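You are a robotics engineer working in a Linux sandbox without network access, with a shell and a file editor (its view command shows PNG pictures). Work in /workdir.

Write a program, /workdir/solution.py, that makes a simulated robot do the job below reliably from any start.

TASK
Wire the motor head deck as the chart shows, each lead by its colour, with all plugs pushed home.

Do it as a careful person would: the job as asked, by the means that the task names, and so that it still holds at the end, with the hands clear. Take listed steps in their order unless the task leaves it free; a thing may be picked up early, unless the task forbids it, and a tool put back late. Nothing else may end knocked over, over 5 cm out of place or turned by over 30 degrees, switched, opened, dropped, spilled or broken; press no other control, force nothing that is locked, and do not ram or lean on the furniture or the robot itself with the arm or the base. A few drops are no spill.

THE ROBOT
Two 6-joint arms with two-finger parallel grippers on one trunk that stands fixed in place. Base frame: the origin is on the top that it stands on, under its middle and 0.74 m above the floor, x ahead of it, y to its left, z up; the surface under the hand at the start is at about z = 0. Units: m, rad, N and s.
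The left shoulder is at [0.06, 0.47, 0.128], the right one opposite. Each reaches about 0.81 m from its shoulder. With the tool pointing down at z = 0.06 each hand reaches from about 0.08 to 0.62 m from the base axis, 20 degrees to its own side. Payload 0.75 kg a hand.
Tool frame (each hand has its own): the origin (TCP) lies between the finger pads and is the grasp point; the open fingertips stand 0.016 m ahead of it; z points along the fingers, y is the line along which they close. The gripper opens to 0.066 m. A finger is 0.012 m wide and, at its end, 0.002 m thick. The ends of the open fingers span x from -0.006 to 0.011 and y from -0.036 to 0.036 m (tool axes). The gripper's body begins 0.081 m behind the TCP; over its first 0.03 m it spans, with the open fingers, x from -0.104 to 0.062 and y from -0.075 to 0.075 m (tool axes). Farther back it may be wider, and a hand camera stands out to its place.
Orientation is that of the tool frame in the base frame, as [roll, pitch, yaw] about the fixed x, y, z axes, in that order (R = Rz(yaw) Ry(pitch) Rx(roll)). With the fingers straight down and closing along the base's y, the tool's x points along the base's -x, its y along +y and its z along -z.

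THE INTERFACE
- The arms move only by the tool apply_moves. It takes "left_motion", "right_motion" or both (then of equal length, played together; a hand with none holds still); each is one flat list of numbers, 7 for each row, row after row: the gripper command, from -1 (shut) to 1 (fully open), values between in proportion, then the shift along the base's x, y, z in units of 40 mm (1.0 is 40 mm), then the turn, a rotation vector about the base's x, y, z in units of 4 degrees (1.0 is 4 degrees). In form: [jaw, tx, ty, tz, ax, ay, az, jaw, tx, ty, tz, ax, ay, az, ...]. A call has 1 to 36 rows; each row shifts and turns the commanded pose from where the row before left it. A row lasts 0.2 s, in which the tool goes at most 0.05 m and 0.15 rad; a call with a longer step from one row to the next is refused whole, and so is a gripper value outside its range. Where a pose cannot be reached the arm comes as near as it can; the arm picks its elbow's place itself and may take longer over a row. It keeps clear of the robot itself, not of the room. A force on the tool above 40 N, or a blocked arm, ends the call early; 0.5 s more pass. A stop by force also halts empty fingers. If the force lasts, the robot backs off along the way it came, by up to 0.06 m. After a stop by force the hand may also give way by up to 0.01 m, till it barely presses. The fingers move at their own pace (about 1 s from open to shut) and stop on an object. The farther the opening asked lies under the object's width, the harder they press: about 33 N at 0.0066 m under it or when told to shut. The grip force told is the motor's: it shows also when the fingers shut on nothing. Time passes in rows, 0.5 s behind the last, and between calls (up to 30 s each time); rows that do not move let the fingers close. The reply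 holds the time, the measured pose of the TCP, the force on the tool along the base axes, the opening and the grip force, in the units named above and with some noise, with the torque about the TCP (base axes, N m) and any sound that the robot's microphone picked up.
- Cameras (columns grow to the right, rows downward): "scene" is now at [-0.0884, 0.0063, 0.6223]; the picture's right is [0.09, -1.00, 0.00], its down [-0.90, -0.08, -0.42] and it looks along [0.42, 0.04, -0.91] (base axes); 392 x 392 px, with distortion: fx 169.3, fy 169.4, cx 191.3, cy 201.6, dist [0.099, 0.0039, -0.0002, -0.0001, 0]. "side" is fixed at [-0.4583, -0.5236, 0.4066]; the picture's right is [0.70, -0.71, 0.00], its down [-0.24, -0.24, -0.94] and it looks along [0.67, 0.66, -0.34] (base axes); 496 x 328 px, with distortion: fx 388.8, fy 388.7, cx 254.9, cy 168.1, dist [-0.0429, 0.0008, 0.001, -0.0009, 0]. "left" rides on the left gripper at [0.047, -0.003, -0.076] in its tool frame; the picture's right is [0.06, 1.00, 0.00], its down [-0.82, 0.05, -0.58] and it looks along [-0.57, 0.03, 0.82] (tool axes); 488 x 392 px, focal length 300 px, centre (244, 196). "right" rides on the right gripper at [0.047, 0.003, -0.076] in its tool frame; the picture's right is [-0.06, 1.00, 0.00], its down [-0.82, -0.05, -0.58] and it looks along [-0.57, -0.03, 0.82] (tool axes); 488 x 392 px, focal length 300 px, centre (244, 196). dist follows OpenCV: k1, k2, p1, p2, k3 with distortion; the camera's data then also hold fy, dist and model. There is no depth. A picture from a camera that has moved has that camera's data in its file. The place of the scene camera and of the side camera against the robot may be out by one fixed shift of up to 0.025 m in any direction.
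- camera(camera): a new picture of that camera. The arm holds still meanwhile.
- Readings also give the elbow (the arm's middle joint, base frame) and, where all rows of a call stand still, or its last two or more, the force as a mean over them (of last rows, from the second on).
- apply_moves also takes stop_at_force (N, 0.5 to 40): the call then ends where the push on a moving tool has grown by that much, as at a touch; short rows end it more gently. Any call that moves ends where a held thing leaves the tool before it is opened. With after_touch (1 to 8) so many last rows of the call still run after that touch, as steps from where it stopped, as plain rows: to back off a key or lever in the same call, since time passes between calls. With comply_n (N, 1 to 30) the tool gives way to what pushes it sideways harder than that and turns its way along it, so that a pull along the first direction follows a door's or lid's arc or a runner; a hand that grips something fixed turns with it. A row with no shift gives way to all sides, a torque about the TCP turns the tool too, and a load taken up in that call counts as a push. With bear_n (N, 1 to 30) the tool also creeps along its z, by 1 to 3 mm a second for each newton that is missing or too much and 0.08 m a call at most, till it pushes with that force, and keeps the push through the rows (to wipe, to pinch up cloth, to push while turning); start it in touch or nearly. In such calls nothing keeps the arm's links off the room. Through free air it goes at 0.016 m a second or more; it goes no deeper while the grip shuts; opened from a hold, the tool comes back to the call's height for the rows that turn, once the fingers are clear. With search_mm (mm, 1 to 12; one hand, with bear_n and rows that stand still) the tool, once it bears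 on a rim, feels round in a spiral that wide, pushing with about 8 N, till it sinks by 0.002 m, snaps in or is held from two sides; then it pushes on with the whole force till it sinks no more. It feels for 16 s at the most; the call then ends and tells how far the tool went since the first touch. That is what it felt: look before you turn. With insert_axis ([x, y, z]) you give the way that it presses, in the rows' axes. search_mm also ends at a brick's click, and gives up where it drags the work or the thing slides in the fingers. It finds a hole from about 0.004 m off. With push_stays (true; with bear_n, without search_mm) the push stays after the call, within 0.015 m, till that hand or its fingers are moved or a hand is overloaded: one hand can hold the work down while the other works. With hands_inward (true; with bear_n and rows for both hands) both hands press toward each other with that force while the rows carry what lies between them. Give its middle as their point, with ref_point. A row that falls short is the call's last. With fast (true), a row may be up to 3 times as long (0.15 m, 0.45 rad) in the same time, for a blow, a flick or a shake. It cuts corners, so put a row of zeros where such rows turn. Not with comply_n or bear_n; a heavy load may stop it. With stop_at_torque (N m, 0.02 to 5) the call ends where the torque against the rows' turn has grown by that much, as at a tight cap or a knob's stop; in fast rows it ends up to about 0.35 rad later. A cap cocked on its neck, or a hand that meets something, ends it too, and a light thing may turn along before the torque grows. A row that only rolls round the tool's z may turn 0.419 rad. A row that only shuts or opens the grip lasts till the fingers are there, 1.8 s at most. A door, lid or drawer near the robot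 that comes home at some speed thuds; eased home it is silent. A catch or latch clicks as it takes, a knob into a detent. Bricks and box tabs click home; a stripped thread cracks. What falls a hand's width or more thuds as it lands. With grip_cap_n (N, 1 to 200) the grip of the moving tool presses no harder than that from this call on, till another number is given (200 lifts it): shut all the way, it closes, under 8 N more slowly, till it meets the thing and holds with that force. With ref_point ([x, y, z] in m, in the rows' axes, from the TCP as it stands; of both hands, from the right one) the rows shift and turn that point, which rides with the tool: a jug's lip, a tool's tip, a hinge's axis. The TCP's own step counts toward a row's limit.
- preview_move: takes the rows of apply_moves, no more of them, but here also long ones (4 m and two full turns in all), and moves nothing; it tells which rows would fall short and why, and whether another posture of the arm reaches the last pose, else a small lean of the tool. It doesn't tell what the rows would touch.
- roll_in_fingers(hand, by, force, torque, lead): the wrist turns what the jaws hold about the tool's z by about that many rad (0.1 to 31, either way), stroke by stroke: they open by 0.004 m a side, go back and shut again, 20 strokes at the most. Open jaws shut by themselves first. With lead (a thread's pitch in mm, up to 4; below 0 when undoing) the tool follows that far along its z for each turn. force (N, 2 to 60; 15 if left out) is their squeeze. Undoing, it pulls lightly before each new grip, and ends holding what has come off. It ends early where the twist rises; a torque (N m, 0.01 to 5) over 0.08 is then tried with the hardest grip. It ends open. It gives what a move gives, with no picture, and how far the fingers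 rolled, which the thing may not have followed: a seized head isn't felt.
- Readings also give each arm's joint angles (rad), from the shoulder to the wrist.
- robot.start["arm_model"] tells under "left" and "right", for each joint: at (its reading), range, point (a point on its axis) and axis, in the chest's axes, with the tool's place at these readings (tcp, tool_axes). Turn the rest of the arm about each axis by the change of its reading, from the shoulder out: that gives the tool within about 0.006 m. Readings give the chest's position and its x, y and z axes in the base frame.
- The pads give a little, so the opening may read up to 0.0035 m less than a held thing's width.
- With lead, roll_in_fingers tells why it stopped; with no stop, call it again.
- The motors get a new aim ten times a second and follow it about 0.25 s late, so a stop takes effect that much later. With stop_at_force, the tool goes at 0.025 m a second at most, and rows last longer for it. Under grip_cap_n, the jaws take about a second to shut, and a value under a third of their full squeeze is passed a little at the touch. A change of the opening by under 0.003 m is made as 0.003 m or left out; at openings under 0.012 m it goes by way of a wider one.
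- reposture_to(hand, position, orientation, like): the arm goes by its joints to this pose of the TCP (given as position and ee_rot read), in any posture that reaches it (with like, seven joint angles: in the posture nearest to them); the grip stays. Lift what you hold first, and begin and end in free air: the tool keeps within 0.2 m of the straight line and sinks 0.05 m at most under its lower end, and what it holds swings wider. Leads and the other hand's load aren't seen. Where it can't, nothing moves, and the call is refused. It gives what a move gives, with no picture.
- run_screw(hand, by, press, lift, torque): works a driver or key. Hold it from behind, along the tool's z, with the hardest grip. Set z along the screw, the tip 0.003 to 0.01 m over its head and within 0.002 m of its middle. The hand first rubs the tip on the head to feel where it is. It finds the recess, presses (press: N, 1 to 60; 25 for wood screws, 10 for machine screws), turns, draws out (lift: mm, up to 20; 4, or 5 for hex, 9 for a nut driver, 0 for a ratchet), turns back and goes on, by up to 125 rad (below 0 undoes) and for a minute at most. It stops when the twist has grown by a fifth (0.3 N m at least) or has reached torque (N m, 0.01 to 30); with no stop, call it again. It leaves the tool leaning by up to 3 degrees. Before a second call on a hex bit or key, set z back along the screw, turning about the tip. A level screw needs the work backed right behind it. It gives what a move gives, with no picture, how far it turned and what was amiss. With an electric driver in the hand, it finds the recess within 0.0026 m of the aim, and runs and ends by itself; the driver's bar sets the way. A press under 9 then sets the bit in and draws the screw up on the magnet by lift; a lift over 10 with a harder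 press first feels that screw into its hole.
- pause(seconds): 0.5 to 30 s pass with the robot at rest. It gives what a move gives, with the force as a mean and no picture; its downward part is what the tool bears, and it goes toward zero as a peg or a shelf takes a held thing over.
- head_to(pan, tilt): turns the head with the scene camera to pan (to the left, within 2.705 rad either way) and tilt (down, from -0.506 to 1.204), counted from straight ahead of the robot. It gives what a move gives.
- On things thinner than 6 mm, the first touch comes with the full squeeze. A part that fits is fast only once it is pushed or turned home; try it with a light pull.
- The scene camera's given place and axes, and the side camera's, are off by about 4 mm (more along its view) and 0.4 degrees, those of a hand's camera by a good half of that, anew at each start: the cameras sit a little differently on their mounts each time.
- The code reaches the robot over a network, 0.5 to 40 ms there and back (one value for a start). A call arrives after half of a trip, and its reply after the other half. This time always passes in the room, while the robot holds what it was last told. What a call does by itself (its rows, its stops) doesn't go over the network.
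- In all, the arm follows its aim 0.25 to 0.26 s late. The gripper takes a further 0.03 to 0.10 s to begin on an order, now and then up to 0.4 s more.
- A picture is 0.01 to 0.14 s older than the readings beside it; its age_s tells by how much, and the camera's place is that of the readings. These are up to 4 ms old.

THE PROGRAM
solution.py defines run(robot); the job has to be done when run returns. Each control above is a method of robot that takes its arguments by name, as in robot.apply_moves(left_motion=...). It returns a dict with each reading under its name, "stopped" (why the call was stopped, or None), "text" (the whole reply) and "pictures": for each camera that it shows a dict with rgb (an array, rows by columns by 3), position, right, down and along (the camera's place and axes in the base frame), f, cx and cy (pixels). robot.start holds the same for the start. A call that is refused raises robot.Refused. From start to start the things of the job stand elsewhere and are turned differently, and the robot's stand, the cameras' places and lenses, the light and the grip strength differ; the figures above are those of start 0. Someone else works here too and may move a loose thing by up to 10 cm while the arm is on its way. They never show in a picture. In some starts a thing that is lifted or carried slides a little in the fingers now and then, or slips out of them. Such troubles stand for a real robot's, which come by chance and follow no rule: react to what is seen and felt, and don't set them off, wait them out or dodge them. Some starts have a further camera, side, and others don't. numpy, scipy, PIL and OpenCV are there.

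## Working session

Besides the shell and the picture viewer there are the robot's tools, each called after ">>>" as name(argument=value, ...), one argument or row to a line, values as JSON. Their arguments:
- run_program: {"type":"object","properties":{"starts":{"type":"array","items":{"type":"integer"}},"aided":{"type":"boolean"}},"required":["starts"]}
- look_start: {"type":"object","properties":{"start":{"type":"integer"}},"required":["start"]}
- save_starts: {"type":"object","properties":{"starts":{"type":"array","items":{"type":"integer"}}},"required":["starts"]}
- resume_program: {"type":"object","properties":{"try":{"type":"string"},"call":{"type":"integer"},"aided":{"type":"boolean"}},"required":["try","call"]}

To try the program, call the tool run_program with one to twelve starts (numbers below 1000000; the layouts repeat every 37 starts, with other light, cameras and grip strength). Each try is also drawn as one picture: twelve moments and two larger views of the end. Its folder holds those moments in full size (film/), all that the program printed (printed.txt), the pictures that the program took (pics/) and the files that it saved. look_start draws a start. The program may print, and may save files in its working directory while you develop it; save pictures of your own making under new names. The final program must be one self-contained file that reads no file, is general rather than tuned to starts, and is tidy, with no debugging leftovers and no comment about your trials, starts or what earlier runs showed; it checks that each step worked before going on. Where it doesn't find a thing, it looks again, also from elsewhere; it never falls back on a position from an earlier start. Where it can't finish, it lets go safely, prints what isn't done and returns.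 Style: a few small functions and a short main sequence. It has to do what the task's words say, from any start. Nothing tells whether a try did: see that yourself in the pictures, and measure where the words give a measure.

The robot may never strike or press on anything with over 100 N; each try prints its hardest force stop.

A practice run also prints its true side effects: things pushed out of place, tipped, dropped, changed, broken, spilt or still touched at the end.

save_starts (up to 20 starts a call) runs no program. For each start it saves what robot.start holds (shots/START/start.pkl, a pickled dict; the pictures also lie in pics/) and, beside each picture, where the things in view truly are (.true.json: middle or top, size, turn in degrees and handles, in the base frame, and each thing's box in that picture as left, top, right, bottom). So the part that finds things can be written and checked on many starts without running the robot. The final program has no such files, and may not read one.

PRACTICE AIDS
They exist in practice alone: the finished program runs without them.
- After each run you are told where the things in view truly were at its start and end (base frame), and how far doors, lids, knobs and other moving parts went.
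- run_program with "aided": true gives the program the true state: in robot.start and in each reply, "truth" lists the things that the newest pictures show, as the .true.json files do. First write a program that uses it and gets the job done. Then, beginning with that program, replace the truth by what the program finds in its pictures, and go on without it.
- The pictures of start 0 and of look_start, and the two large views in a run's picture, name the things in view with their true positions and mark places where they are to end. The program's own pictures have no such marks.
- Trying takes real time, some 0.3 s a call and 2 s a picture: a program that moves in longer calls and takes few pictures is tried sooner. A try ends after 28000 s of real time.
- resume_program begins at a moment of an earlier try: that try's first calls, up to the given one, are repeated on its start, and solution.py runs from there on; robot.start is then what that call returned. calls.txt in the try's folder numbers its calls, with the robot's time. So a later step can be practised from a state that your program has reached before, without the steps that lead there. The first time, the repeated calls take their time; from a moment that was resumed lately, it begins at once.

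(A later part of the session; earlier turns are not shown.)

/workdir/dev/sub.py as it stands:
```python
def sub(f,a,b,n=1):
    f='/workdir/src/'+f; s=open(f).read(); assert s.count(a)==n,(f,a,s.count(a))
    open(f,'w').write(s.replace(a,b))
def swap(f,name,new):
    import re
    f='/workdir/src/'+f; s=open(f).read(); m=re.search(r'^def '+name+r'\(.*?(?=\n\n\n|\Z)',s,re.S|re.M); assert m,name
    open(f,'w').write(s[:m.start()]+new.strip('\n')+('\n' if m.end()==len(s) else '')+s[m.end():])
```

View /workdir/tmp/a.png

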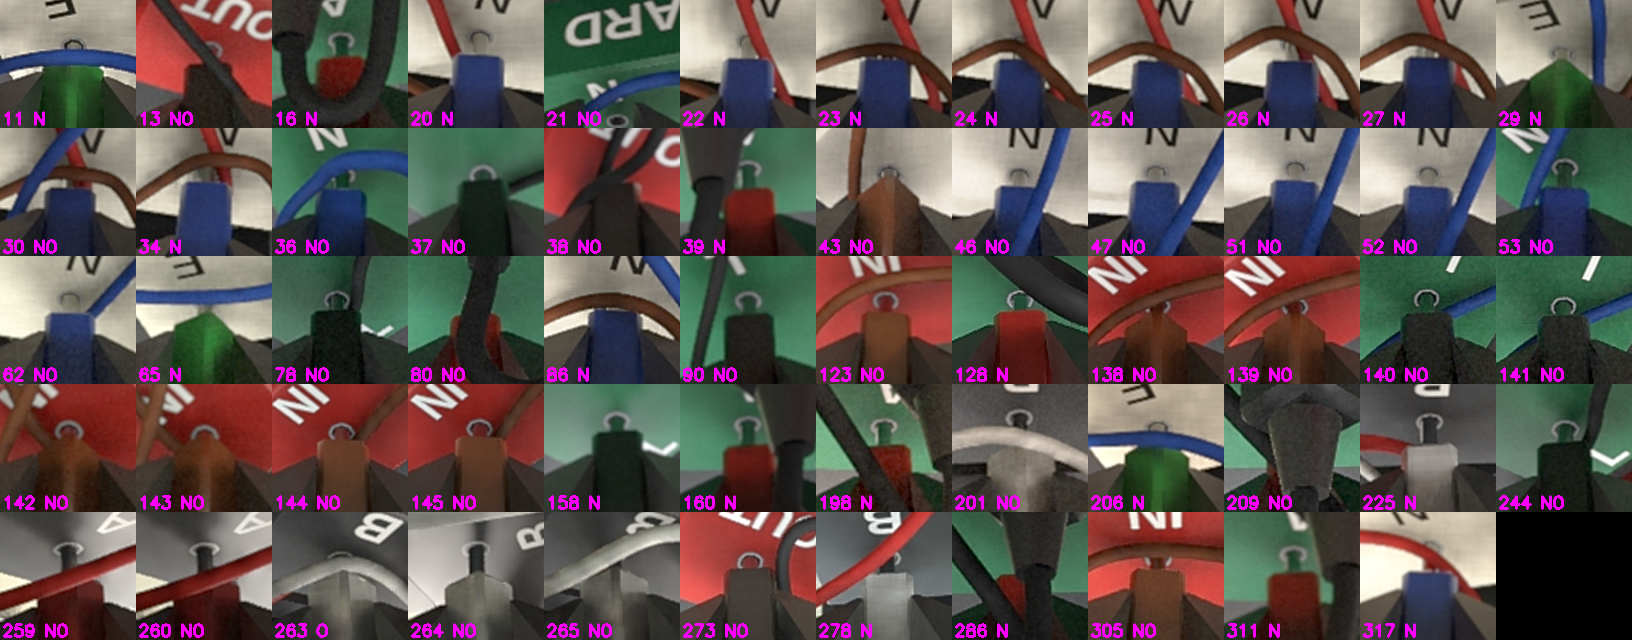

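```bash
cd /workdir; ls; ls src dev | head -200; wc -l solution.py src/*; diff -rq src src_v10
```

```text
__pycache__
build.sh
dev
mont.py
pics
runs
shots
solution.py
src
src_v1
src_v10
src_v2
src_v3
src_v4
src_v5
src_v6
src_v7
src_v8
src_v9
start0
strip.py
tmp
dev:
ba0.py
ba1.py
base0.py
base1.py
base2.py
data.py
deck0.py
e1.py
e2.py
e3.py
e4.py
e40.py
e41.py
e42.py
e43.py
e44.py
e45.py
e5.py
e6.py
e7.py
e8.py
e9.py
f1.py
f2.py
f3.py
f4.py
f5.py
f6.py
f7.py
f8.py
fin.py
fit1.py
jl.py
kin0.py
lay.py
lg.py
log.py
mk_held.py
mk_over.py
mk_set.py
mkresume.py
off.py
opt.py
ov.py
pm.py
state.py
sub.py
t1.py
t10.py
t100.py
t101.py
t102.py
t103.py
t104.py
t105.py
t106.py
t11.py
t12.py
t13.py
t14.py
t15.py
t16.py
t17.py
t18.py
t19.py
t2.py
t20.py
t21.py
t22.py
t23.py
t24.py
t25.py
t26.py
t27.py
t28.py
t29.py
t3.py
t30.py
t31.py
t4.py
t40.py
t41.py
t42.py
t43.py
t44.py
t45.py
t46.py
t47.py
t5.py
t50.py
t51.py
t52.py
t53.py
t54.py
t55.py
t56.py
t57.py
t58.py
t59.py
t6.py
t60.py
t61.py
t62.py
t63.py
t64.py
t65.py
t66.py
t67.py
t68.py
t69.py
t7.py
t70.py
t71.py
t72.py
t73.py
t74.py
t75.py
t76.py
t77.py
t8.py
t80.py
t81.py
t82.py
t83.py
t84.py
t85.py
t86.py
t87.py
t88.py
t89.py
t9.py
t90.py
t91.py
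t92.py
t93.py
t94.py
t95.py
t96.py
t97.py
t98.py
t99.py
t_track.py
x1.py
x2.py
x3.py
x4.py
x5.py

src:
a_kin.py
b_arm.py
c_deck.py
d_cal.py
d_room.py
e_see.py
e_t_chart.py
f_pick.py
g_plug.py
h_job.py
  1300 solution.py
    97 src/a_kin.py
   155 src/b_arm.py
   164 src/c_deck.py
    74 src/d_cal.py
    86 src/d_room.py
   185 src/e_see.py
    51 src/e_t_chart.py
   221 src/f_pick.py
   210 src/g_plug.py
   108 src/h_job.py
  2651 total
Files src/e_see.py and src_v10/e_see.py differ
```

```bash
cd /workdir; cat dev/e45.py; cat dev/t106.py; diff -r src src_v10
```

```text
from sub import *
swap('e_see.py','cord_at_foot','''
def cord_at_foot(view, tool, held):
    """Whether a cord of the held plug's colour or of a vivid one runs up to its foot, where pushing it home would pinch the cord."""
    def arcs(*radii):
        return middle + scale * np.multiply.outer(radii, np.c_[np.sin(angles), -np.cos(angles)])

    def crosses(cord, pixels):
        before_fingers = pixels[..., 1] < view.project(carry(tool, [0.006, 0, 0.018]))[1]
        return cv2.erode((cord & before_fingers).astype("u1"), np.ones((1, 4)), borderValue=0).any(1).all()

    foot, seen, angles = carry(tool @ held, -PIN * X), tints(view.rgb) * np.array([1, 1, 0.35], "f4"), np.arange(-84, 85, 4) * DEG
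    middle, scale = view.project(foot), view.focal * MM / np.linalg.norm(foot - view.pose[:3, 3])
    near, far, face = arcs(7, 8), arcs(8.5, 9.5, 10.5), middle + scale * (flat_grid(3, 2, 1) + 2 * Y)[..., :2]
    block, plug = (np.median(sample(seen, pixels), axis=(0, 1)) for pixels in (arcs(*range(7, 15)), face))
    own = np.linalg.norm(sample(seen, far) - plug, axis=2) < np.linalg.norm(sample(seen, far) - block, axis=2)
    return crosses(own, far) or any(crosses(sample(seen, near) @ hue > 1, near) for hue in VIVID if max(block @ hue, plug @ hue) < 0.7)
''')
sub('e_see.py','''# Half the width along the length.''','''# A tint is plainly reddish, blue or green where its product with one of these is over 1.
VIVID = np.array([[2, 0, 0], [0, 2.7, 0], [-2, 0, 0]])
# Half the width along the length.''')
from off import *
import types
old=types.ModuleType('old'); exec("".join(open(f).read() for f in sorted(glob.glob('/workdir/src_v10/[a-y]_*.py'))),old.__dict__)
D=pickle.load(open('../tmp/entered2.pkl','rb')); ims=[]; N=[]; O=[]
for i,d in enumerate(D):
    v=View.__new__(View); v.rgb,v.pose,v.focal,v.centre=d['rgb'],d['pose'],d['focal'],d['centre']
    n,o=cord_at_foot(v,d['tool'],d['held']),old.cord_at_foot(v,d['tool'],d['held']); N+=[i]*int(n); O+=[i]*int(o)
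    if n or o:
        m=v.project(carry(d['tool']@d['held'],-PIN*X))
        im=(255*(v.rgb/255.)**0.7).astype('u1'); im=cv2.resize(cv2.copyMakeBorder(im,60,0,0,0,0),None,fx=1.6,fy=1.6,interpolation=cv2.INTER_CUBIC)
        u,w=(m*1.6).astype(int); im=im[w+96-72:w+96+56,u-68:u+68].copy(); cv2.putText(im,'%d %s%s'%(i,'N'*int(n),'O'*int(o)),(2,124),0,0.55,(255,0,255),2); ims.append(im)
print(len(N),len(O),'new',sorted(set(N)-set(O)),'lost',sorted(set(O)-set(N)))
show(ims,12,1)
diff -r src/e_see.py src_v10/e_see.py
14,15d13
< # A tint is plainly reddish, blue or green where its product with one of these is over 1.
< VIVID = np.array([[2, 0, 0], [0, 2.7, 0], [-2, 0, 0]])
172,179c170
<     """Whether a cord of the held plug's colour or of a vivid one runs up to its foot, where pushing it home would pinch the cord."""
<     def arcs(*radii):
<         return middle + scale * np.multiply.outer(radii, np.c_[np.sin(angles), -np.cos(angles)])
< 
<     def crosses(cord, pixels):
<         before_fingers = pixels[..., 1] < view.project(carry(tool, [0.006, 0, 0.018]))[1]
<         return cv2.erode((cord & before_fingers).astype("u1"), np.ones((1, 4)), borderValue=0).any(1).all()
< 
---
>     """Whether a cord of the held plug's colour runs up to its foot, where pushing the plug home would pinch it."""
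181,185c172,177
<     middle, scale = view.project(foot), view.focal * MM / np.linalg.norm(foot - view.pose[:3, 3])
<     near, far, face = arcs(7, 8), arcs(8.5, 9.5, 10.5), middle + scale * (flat_grid(3, 2, 1) + 2 * Y)[..., :2]
<     block, plug = (np.median(sample(seen, pixels), axis=(0, 1)) for pixels in (arcs(*range(7, 15)), face))
<     own = np.linalg.norm(sample(seen, far) - plug, axis=2) < np.linalg.norm(sample(seen, far) - block, axis=2)
<     return crosses(own, far) or any(crosses(sample(seen, near) @ hue > 1, near) for hue in VIVID if max(block @ hue, plug @ hue) < 0.7)
---
>     middle, scale = view.project(foot), view.focal / np.linalg.norm(foot - view.pose[:3, 3])
>     arcs = middle + scale * np.multiply.outer([0.0085, 0.0095, 0.0105], np.c_[np.sin(angles), -np.cos(angles)])
>     around, face = sample(seen, arcs), sample(seen, middle + scale * (flat_grid(3 * MM, 2 * MM, MM) + 2 * MM * Y)[..., :2])
>     unlike_block, unlike_plug = (np.linalg.norm(around - np.median(part, axis=(0, 1)), axis=2) for part in (around, face))
>     cord = (unlike_plug < unlike_block) & (arcs[..., 1] < view.project(carry(tool, [0.006, 0, 0.018]))[1])
>     return cv2.erode(cord.astype("u1"), np.ones((1, 4)), borderValue=0).any(1).all()
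```

```bash
cd /workdir; cat src/a_kin.py src/b_arm.py src/c_deck.py
```

```text
"""Wires the motor head deck as its chart shows.

The hands calibrate themselves on the deck, read the chart and look for the leads. Each plug is taken from the bench,
turned upright in the fingers against the deck's rim, felt into its socket and pushed till it snaps home.
"""
import contextlib
import itertools

import cv2
import numpy as np
from scipy.optimize import least_squares
from scipy.spatial.transform import Rotation

X, Y, Z = np.eye(3)
MM = 0.001
DEG = np.pi / 180


# ---------------------------------------------------------------- frames and kinematics

def turn(vector):
    return cv2.Rodrigues(np.array(vector, float))[0]


def turn_of(matrix):
    return Rotation.from_matrix(matrix).as_rotvec()


def frame(axes=np.eye(3), origin=(0, 0, 0)):
    pose = np.eye(4)
    pose[:3, :3], pose[:3, 3] = axes, origin
    return pose


def carry(pose, points):
    return np.asarray(points) @ pose[:3, :3].T + pose[:3, 3]


def shifted(pose, by):
    return frame(pose[:3, :3], pose[:3, 3] + by)


def step_between(start, end):
    return np.r_[end[:3, 3] - start[:3, 3], turn_of(end[:3, :3] @ start[:3, :3].T)]


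def unit(vector):
    return np.asarray(vector, float) / np.linalg.norm(vector)


def bearing(vector):
    return np.arctan2(vector[1], vector[0])


def level(angle):
    return np.array([np.cos(angle), np.sin(angle), 0])


def heading_of(pose):
    return bearing(pose[:, 0])


def hand_pose(heading, lean, place, point=(0, 0, 0)):
    """Fingers down and tipped by lean toward the camera's side, which faces heading; the tool's point is at place."""
    axes = turn(heading * Z) @ np.diag([1, -1, -1]) @ turn(lean * Y)
    return frame(axes, place - axes @ point)


SHOULDER = np.array([0.06, 0.47, 0.128])
LINKS = np.array([[0, 0, 0], [0.05955, 0, 0.3], [0.2, 0, 0], [0.1, 0, 0], [0.1047, 0, 0], [0.095, 0, 0]])
FLANGE = turn(np.pi / 2 * Y)
LOWEST = np.array([-3.0, -1.78, 0.6, -1.5, 0.35, -3.05])
HIGHEST = np.array([3.0, 1.2, 3.0, 1.5, 2.17, 3.05])


def chain(q, side):
    """The tool's pose and its Jacobian at the joint angles q."""
    axes, place, screws = np.eye(3), SHOULDER * [1, side, 1], []
    for axis, angle, link in zip((-side * Z, Y, Y, -side * X, Y, -side * X), q - [0, 0, np.pi / 2, 0, 0, 0], LINKS):
        screws.append((axes @ axis, place))
        axes = axes @ turn(axis * angle)
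        place = place + axes @ link
    spin, pivot = np.transpose(screws, (1, 0, 2))
    return frame(axes @ FLANGE, place), np.c_[np.cross(spin, place - pivot), spin].T


def joints_for(pose, side):
    """Joint angles for a pose of the tool, with the forearm the right way up."""
    wrist = carry(pose, -LINKS[4:, 0].sum() * Z) - SHOULDER * [1, side, 1]
    upper, fore, span = np.linalg.norm(LINKS[1]), LINKS[2:4, 0].sum(), np.linalg.norm(wrist)
    swing, rise = np.arctan2(wrist[1], wrist[0]), np.arcsin(wrist[2] / span)
    shoulder = np.arctan2(LINKS[1, 2], LINKS[1, 0]) - rise - np.arccos(min(1, (upper**2 + span**2 - fore**2) / (2 * upper * span)))
    pitch = np.arccos(min(1, (fore**2 + span**2 - upper**2) / (2 * fore * span))) - rise
    m = (turn(swing * Z) @ turn(pitch * Y)).T @ pose[:3, :3] @ FLANGE.T
    s = 1 if m[2, 0] < 0 else -1
    return np.array([-side * swing, shoulder, pitch - shoulder + np.pi / 2, -side * np.arctan2(s * m[1, 0], -s * m[2, 0]),
                     s * np.arccos(np.clip(m[0, 0], -1, 1)), -side * np.arctan2(s * m[0, 1], s * m[0, 2])])


# ---------------------------------------------------------------- cameras and arms

OPEN, ROW = 0.066, np.repeat([0.04, 4 * DEG], 3)


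class Trouble(Exception):
    """A step did not do what it should."""


class View:
    """A picture with the pose and the lens of its camera."""

    def __init__(self, picture, before=np.eye(4), after=np.eye(4)):
        self.rgb = np.asarray(picture["rgb"])
        u, _, v = np.linalg.svd(np.c_[picture["right"], picture["down"], picture["along"]])
        self.given = frame(u @ v, picture["position"])
        self.pose = before @ self.given @ after
        self.focal, self.centre = picture["f"], np.array([picture["cx"], picture["cy"]]) - 0.5
        self.lens = np.array(picture.get("dist", np.zeros(5)), float)

    def project(self, points, pose=None):
        pose = self.pose if pose is None else pose
        seen = (points - pose[:3, 3]) @ pose[:3, :3]
        return seen[..., :2] / np.maximum(seen[..., 2:], MM) * self.focal + self.centre

    def on_level(self, pixels, height):
        flat = (np.array(pixels, float) - self.centre) / self.focal
        rays = cv2.undistortPoints(flat.reshape(-1, 1, 2), np.eye(3), self.lens)[:, 0]
        rays = np.c_[rays, np.ones(len(rays))] @ self.pose[:3, :3].T
        return self.pose[:3, 3] + rays * (height - self.pose[2, 3]) / np.minimum(rays[:, 2:], -1e-3)


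class Arm:
    """One arm, driven in true poses: its readings are corrected by the calibration in self.errors."""
    STIFFNESS = np.array([150, 200, 210, 60, 100, 10])
    STICTION = np.array([5, 9, 8, 3.5, 3, 5]) * 1e-3
    SLACK = np.array([1.2, 1.5, 1.5, 2.5, 2.5, 10]) * 1e-3
    WEIGHT, WEIGHT_AT = 7.5 * Z, -0.144 * Z

    def __init__(self, robot, name, side):
        self.robot, self.name, self.side = robot, name, side
        self.shoulder = SHOULDER * [1, side, 1]
        self.errors, self.drag, self.heard = np.zeros(12), np.zeros(6), ""
        self.read(robot.start)
        self.command, self.opening = self.reading, self.width
        self.nominal_mount = np.linalg.inv(self.reading) @ View(robot.start["pictures"][name]).pose
        self.retrim()

    def read(self, reply):
        self.reading = frame(Rotation.from_euler("xyz", reply[self.name + "_ee_rot"]).as_matrix(), reply[self.name + "_position"])
        self.width, self.force = reply[self.name + "_gripper_width"], np.array(reply[self.name + "_ft_force"])
        self.heard += reply.get("heard", "")
        rounded = np.delete(reply[self.name + "_joint angles"], 2)
        pose, jacobian = chain(rounded, self.side)
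        self.q = rounded + np.clip(np.linalg.lstsq(jacobian, step_between(pose, self.reading))[0], -0.001, 0.001)

    def tool(self, q=None, errors=None):
        return chain((self.q if q is None else q) + (self.errors if errors is None else errors)[:6], self.side)[0]

    def mount(self):
        return self.nominal_mount @ frame(turn(self.errors[6:9]), self.errors[9:])

    def joints(self, pose):
        return joints_for(pose, self.side) - self.errors[:6]

    def reaches(self, pose):
        q = self.joints(pose)
        return np.all((q > LOWEST) & (q < HIGHEST))

    def clears_itself(self, *poses):
        commands = [self.command, *(self.lead(self.joints(shifted(pose, 0.004 * unit(self.shoulder - pose[:3, 3])))) for pose in poses)]
        rows = [np.r_[-0.3, step_between(*pair) / ROW] for pair in zip(commands, commands[1:])]
        return "body" not in self.robot.preview_move(**{self.name + "_motion": np.ravel(rows).tolist()})["text"]

    def look(self):
        picture = self.robot.camera(camera=self.name)["pictures"][self.name]
        view = View(picture, self.tool() @ np.linalg.inv(chain(self.q, self.side)[0]), np.linalg.inv(self.nominal_mount) @ self.mount())
        view.q = self.q
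        view.tool, view.mount = self.tool(), self.mount()  # dev
        return view

    def play(self, commands=(), rest=0, **options):
        """Commands these poses one after the other, then rests; tells whether nothing stopped it."""
        jaw, rows = np.clip(self.opening / 0.033 - 1, -1, 1), []
        for command in commands:
            step = step_between(self.command, command)
            count = int(max(np.linalg.norm(step[:3]) / 0.049, np.linalg.norm(step[3:]) / 0.148)) + 1
            rows += [np.r_[jaw, step / count / ROW]] * count
            self.command = command
        rows += [np.r_[jaw, np.zeros(6)]] * rest
        for first in range(0, len(rows), 36):
            reply = self.robot.apply_moves(**{self.name + "_motion": np.ravel(rows[first:first + 36]).tolist()}, **options)
            self.read(reply)
            if reply["stopped"] or "out of reach" in reply["text"] or "bear_n" in options:
                self.command, self.drag = self.reading, np.zeros(6)
                self.retrim()
                return False
        return True

    def lead(self, q, push=np.zeros(3), point=np.zeros(3)):
        """The pose at which the soft joints must aim to stand at q against weight, friction and a push at the tool's point."""
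        pose, jacobian = chain(q + self.errors[:6], self.side)
        load = sum(np.r_[force, np.cross(pose[:3, :3] @ at, force)] for force, at in ((self.WEIGHT, self.WEIGHT_AT), (push, point)))
        return chain(q + jacobian.T @ load / self.STIFFNESS + self.drag * self.STICTION, self.side)[0]

    def retrim(self):
        """Takes note of how far the command lies from what the arm, in free air, should need."""
        pose = self.lead(self.q)
        self.trim = pose[:3, :3].T @ self.command[:3, :3], self.command[:3, 3] - pose[:3, 3]

    def way(self, poses, step):
        """Joint angles along straight ways of the tool through these poses."""
        way = [self.q]
        for pose in poses:
            q, goal = way[-1], self.joints(pose)
            start, end = (chain(angles, self.side)[0][:3, 3] for angles in (q, goal))
            count = int(max(np.linalg.norm(end - start) / step, np.abs(goal - q).max() / 0.13)) + 1
            for part in np.arange(1, count + 1) / count:
                between = frame(chain(q + (goal - q) * part, self.side)[0][:3, :3], start + (end - start) * part)
                way.append(np.minimum(joints_for(between, self.side), HIGHEST))
        return way

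    def follow(self, way, *push, **options):
        commands = []
        for before, q in zip(way, way[1:]):
            self.drag = np.clip(self.drag + (q - before) / 0.001, -1, 1)
            commands.append(shifted(self.lead(q, *push) @ frame(self.trim[0]), self.trim[1]))
        return self.play(commands, **options)

    def press(self, poses, force, point, step=0.03, **options):
        """Goes through the poses in touch with something, pushing with that force at the tool's point."""
        return self.follow(self.way(poses, step), force, point, **options)

    def move(self, *poses, step=0.035, way=None):
        """Goes through free air; if something stops the arm, it backs off along its way."""
        way = way or self.way(poses, step)
        if not self.follow(way):
            passed = way[:np.linalg.norm(way - self.q, axis=1).argmin() + 1]
            self.follow([self.q, *passed[::-1][:3]])
            raise Trouble(f"the {self.name} arm was stopped on its way")
        self.retrim()

    def settle(self, pose, point, within=MM, tries=3):
        """Moves in free air till the tool's point is that near its place."""
        self.move(pose, step=0.02)
        goal = self.joints(pose)
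        for _ in range(tries):
            if np.linalg.norm(carry(self.tool(), point) - carry(pose, point)) > within:
                self.move(way=[self.q, np.where(abs(goal - self.q) > self.SLACK, goal, self.q)])

    def grip(self, opening, rest=1):
        self.opening = opening
        self.play(rest=rest)


# ---------------------------------------------------------------- the deck

DISC_RADIUS, DISC_TOP = 0.148, 0.0142
BLOCKS = {"MAINS": np.array([[-60.4, 22.9, 0], [-22.9, 121.7, 40.3]]) * MM,
          "MOTOR": np.array([[11.2, 6.4, 0], [49.2, 106.4, 54.3]]) * MM,
          "SWITCH": np.array([[-120.3, -35.1, 0], [-82.9, 36.3, 44.4]]) * MM,
          "BOARD": np.array([[-51.9, -109.0, 0], [35.2, -33.8, 40.4]]) * MM}
MOTOR_BODY = np.array([[45, -5, 0], [120, 70, 70]]) * MM
SOCKETS = {f"{block} {name}": np.r_[BLOCKS[block][:, :2].mean(0) + np.array([x, y]) * MM, BLOCKS[block][1, 2]]
           for block, name, x, y in [("MAINS", "L", 0, 32), ("MAINS", "N", 0, 0), ("MAINS", "E", 0, -32),
                                     ("MOTOR", "E", 0, 32), ("MOTOR", "A", 0, 0), ("MOTOR", "B", 0, -32),
                                     ("SWITCH", "IN", 0, 17), ("SWITCH", "OUT", 0, -17), ("BOARD", "A", 23, 17),
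                                     ("BOARD", "B", 23, -17), ("BOARD", "L", -23, 17), ("BOARD", "N", -23, -17)]}
CORNERS = np.array([[x, y, top] for (x0, y0, _), (x1, y1, top) in BLOCKS.values() for x, y in ((x0, y0), (x1, y1))])
OPEN_FINGERS = [np.array([(0, 158), (140, 116), (156, 120), (160, 166), (80, 392), (0, 392)]),
                np.array([(488, 158), (346, 116), (330, 120), (326, 166), (400, 392), (488, 392)])]
RED, GREEN, LIGHT, DARK, RING = range(5)


def sample(image, pixels, how=cv2.INTER_LINEAR):
    return cv2.remap(image, pixels[..., 0].astype("f4"), pixels[..., 1].astype("f4"), how, borderValue=0)


def deck_edges():
    """Points on the deck's edges, each with its direction, its kind of contrast and the normals of its two faces."""
    edges = []
    for block, kind in (("SWITCH", RED), ("BOARD", GREEN), ("MAINS", LIGHT)):
        (x0, y0, _), (x1, y1, top) = BLOCKS[block]
        corners, normals = np.array([(x0, y0, 0), (x1, y0, 0), (x1, y1, 0), (x0, y1, 0)]), [-Y, X, Y, -X]
        for i in range(4):
            a, b, high, low = corners[i], corners[(i + 1) % 4], top * Z, DISC_TOP * Z
            lines = (a + high, b + high, Z, 12), (b + low, a + low, -Z, 6), (b + high, b + low, normals[(i + 1) % 4], 4)
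            for start, end, face, count in lines:
                edges += [(start + (end - start) * (k + 0.5) / count, end - start, kind, face, normals[i]) for k in range(count)]
    edges += [(level(a) * DISC_RADIUS + DISC_TOP * Z, level(a + np.pi / 2), DARK, Z, level(a)) for a in np.arange(90) * 4 * DEG]
    for name, place in SOCKETS.items():
        radius, kind = (2.2 * MM, DARK) if name.startswith("MAINS") else (2.6 * MM, RING)
        edges += [(place + level(a) * radius, level(a + np.pi / 2), kind, Z, -Z) for a in np.arange(8) * 45 * DEG]
    points, along, kinds, face, other = map(np.array, zip(*edges))
    return points, along / np.linalg.norm(along, axis=1)[:, None], kinds, face, other


EDGES = deck_edges()


def hidden(points, eye):
    """Which points of the deck its blocks hide from the eye."""
    covered = np.zeros(len(points), bool)
    for low, high in [*BLOCKS.values(), MOTOR_BODY]:
        a, b = (low + MM - points) / (eye - points + 1e-9), (high - MM - points) / (eye - points + 1e-9)
        covered |= np.maximum(np.minimum(a, b).max(1), 0) < np.maximum(a, b).min(1)
    return covered


def outline(view, camera):
    """The deck's outline points that this camera pose (deck axes) shows: points, kinds, pixels and inward normals."""
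    points, along, kinds, face, other = EDGES
    to_eye = camera[:3, 3] - points
    front = (face * to_eye).sum(1) > 0
    keep = (front != ((other * to_eye).sum(1) > 0)) & (to_eye @ camera[:3, 2] < -0.03) & ~hidden(points, camera[:3, 3])
    pixels = view.project(points[keep], camera)
    tangent = view.project((points + along * MM)[keep], camera) - pixels
    tangent *= np.where(front[keep], 1, -1)[:, None] / (np.linalg.norm(tangent, axis=1)[:, None] + 1e-9)
    return points[keep], kinds[keep], pixels, tangent[:, ::-1] * [1, -1]


def contrasts(rgb):
    r, g, b = cv2.split(rgb.astype("f4"))
    light = np.log((r + g + b) / 3 + 25)
    return [2 * (r - g) / (r + g + 40), 3 * (g - r) / (r + g + 40), 0.8 * light, -0.8 * light, 1.5 * light]


def free_part(view):
    free = cv2.fillPoly(np.ones(view.rgb.shape[:2], "f4"), OPEN_FINGERS, 0)
    return cv2.erode(free, np.ones((5, 5)), borderValue=0)


def nudged(pose, step):
    return frame(turn(step[:3]) @ pose[:3, :3], pose[:3, 3] + step[3:])


def coarse_cameras(view, camera, layers, free):
    """Camera poses near the given one, at which the deck's outline lies best on the picture's edges."""
    blurred = [cv2.GaussianBlur(layer, (0, 0), 2.5) for layer in layers[:RING]]
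    slopes = [[cv2.Sobel(layer, -1, *way, scale=1.5) * free for way in ((1, 0), (0, 1))] for layer in blurred]
    shifts, found = np.array(list(itertools.product(range(-48, 49, 4), repeat=2))), []
    for roll, ahead in itertools.product(np.arange(-6, 7, 3) * DEG, (-0.01, 0, 0.01)):
        trial = camera @ frame(turn(roll * Z), ahead * Z)
        _, kinds, pixels, normals = outline(view, trial)
        score = np.zeros(len(shifts))
        for kind in set(kinds) - {RING}:
            at, normal = pixels[kinds == kind, None] + shifts, normals[kinds == kind]
            score += np.tanh(sample(slopes[kind][0], at) * normal[:, :1] + sample(slopes[kind][1], at) * normal[:, 1:]).sum(0)
        right, down = shifts[score.argmax()] / 330
        found.append((score.max(), trial @ frame(turn([down, -right, 0]))))
    return [pose for _, pose in sorted(found, key=lambda item: -item[0])[:3]]


def edge_offsets(layers, free, kinds, pixels, normals, spread):
    """How far along its normal each outline point finds its edge, and how clearly."""
    steps = np.arange(-3 * spread - 2, 3 * spread + 2.1, 0.5)
    at = pixels[:, None] + steps[:, None] * normals[:, None]
    strength = np.zeros(at.shape[:2])
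    for kind in set(kinds):
        line = sample(layers[kind], at[kinds == kind])
        if kind != RING:
            strength[kinds == kind, 2:-2] = line[:, 4:] - line[:, :-4]
        elif spread <= 2:
            strength[kinds == kind, 3:-3] = line[:, 3:-3] - np.maximum(line[:, 6:], line[:, :-6])
    strength = (np.maximum(strength, 0) * sample(free, at, cv2.INTER_NEAREST)) ** 4
    weight = strength / (0.15**4 + strength.max(1, keepdims=True)) * np.exp(-0.5 * (steps / spread) ** 2)
    total = weight.sum(1) + 1e-9
    return weight @ steps / total, total / (total + 0.5)


def fit_camera(view, camera, layers, free, doubt, spreads=(6, 4, 4, 3, 2, 2, 1.5, 1.5, 1, 1, 1)):
    """Pulls the camera's pose till the deck's outline lies on the edges; also gives how many points agree."""
    moved = np.zeros(6)
    for spread in spreads:
        points, kinds, pixels, normals = outline(view, camera)
        offsets, clear = edge_offsets(layers, free, kinds, pixels, normals, spread)
        slope = np.array([((view.project(points, nudged(camera, d)) - pixels) * normals).sum(1) for d in np.eye(6) * 1e-5]).T / 1e-5
        weight = 2 * clear / (spread**2 + (1.5 * offsets) ** 2)
        step = np.linalg.solve(slope.T * weight @ slope + np.diag(doubt**-2), slope.T * weight @ offsets - moved / doubt**2)
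        camera, moved = nudged(camera, step), moved + step
    return (clear / (1 + 2 * offsets**2)).sum(), camera


def track_deck(view, deck):
    """The camera's pose in the deck's axes, from an open hand's picture, and how many outline points agree."""
    layers, free = contrasts(view.rgb), free_part(view)
    sharp = [cv2.GaussianBlur(layer, (0, 0), 0.7) for layer in layers]
    starts = coarse_cameras(view, np.linalg.inv(deck) @ view.pose, layers, free)
    return max((fit_camera(view, start, sharp, free, np.repeat([0.07, 0.012], 3)) for start in starts), key=lambda fit: fit[0])


def patches(view, mask):
    """Middle and area, on the level of the blocks' tops, of each solid patch of the mask."""
    size = 2 * int(0.005 * view.focal / view.pose[2, 3] + 0.5) + 1
    for operation, width in ((cv2.MORPH_OPEN, 2), (cv2.MORPH_CLOSE, 3), (cv2.MORPH_OPEN, size)):
        mask = cv2.morphologyEx(mask.astype("u1"), operation, np.ones((width, width)))
    found = []
    for contour in cv2.findContours(mask, cv2.RETR_EXTERNAL, cv2.CHAIN_APPROX_NONE)[0]:
        moments = cv2.moments(cv2.convexHull(view.on_level(contour[:, 0], 0.035)[:, :2].astype("f4")))
        if moments["m00"] > 5e-4:
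            found.append((np.array([moments["m10"], moments["m01"], 0]) / moments["m00"], moments["m00"]))
    return found


def rough_deck(view):
    """The deck's pose from its red and its green block, or None."""
    red, green = contrasts(cv2.GaussianBlur(view.rgb, (0, 0), 0.7))[:2]
    switch, board = (BLOCKS[name].mean(0) * [1, 1, 0] for name in ("SWITCH", "BOARD"))
    best, deck = 12, None
    reds, greens = patches(view, red > 0.55), patches(view, (green > 0.3) & (view.rgb[..., 1] > view.rgb[..., 2]))
    for (a, area_a), (b, area_b) in itertools.product(reds, greens):
        misfit = ((np.linalg.norm(b - a) - np.linalg.norm(board - switch)) / 0.01) ** 2
        misfit += (np.log([area_a / 0.0028, area_b / 0.0065]) ** 2).sum() / 0.15
        if misfit < best and np.linalg.norm(a) < 0.6:
            axes = turn((bearing(b - a) - bearing(board - switch)) * Z)
            best, deck = misfit, frame(axes, (a + b) / 2 - axes @ (switch + board) / 2)
    return deck
```

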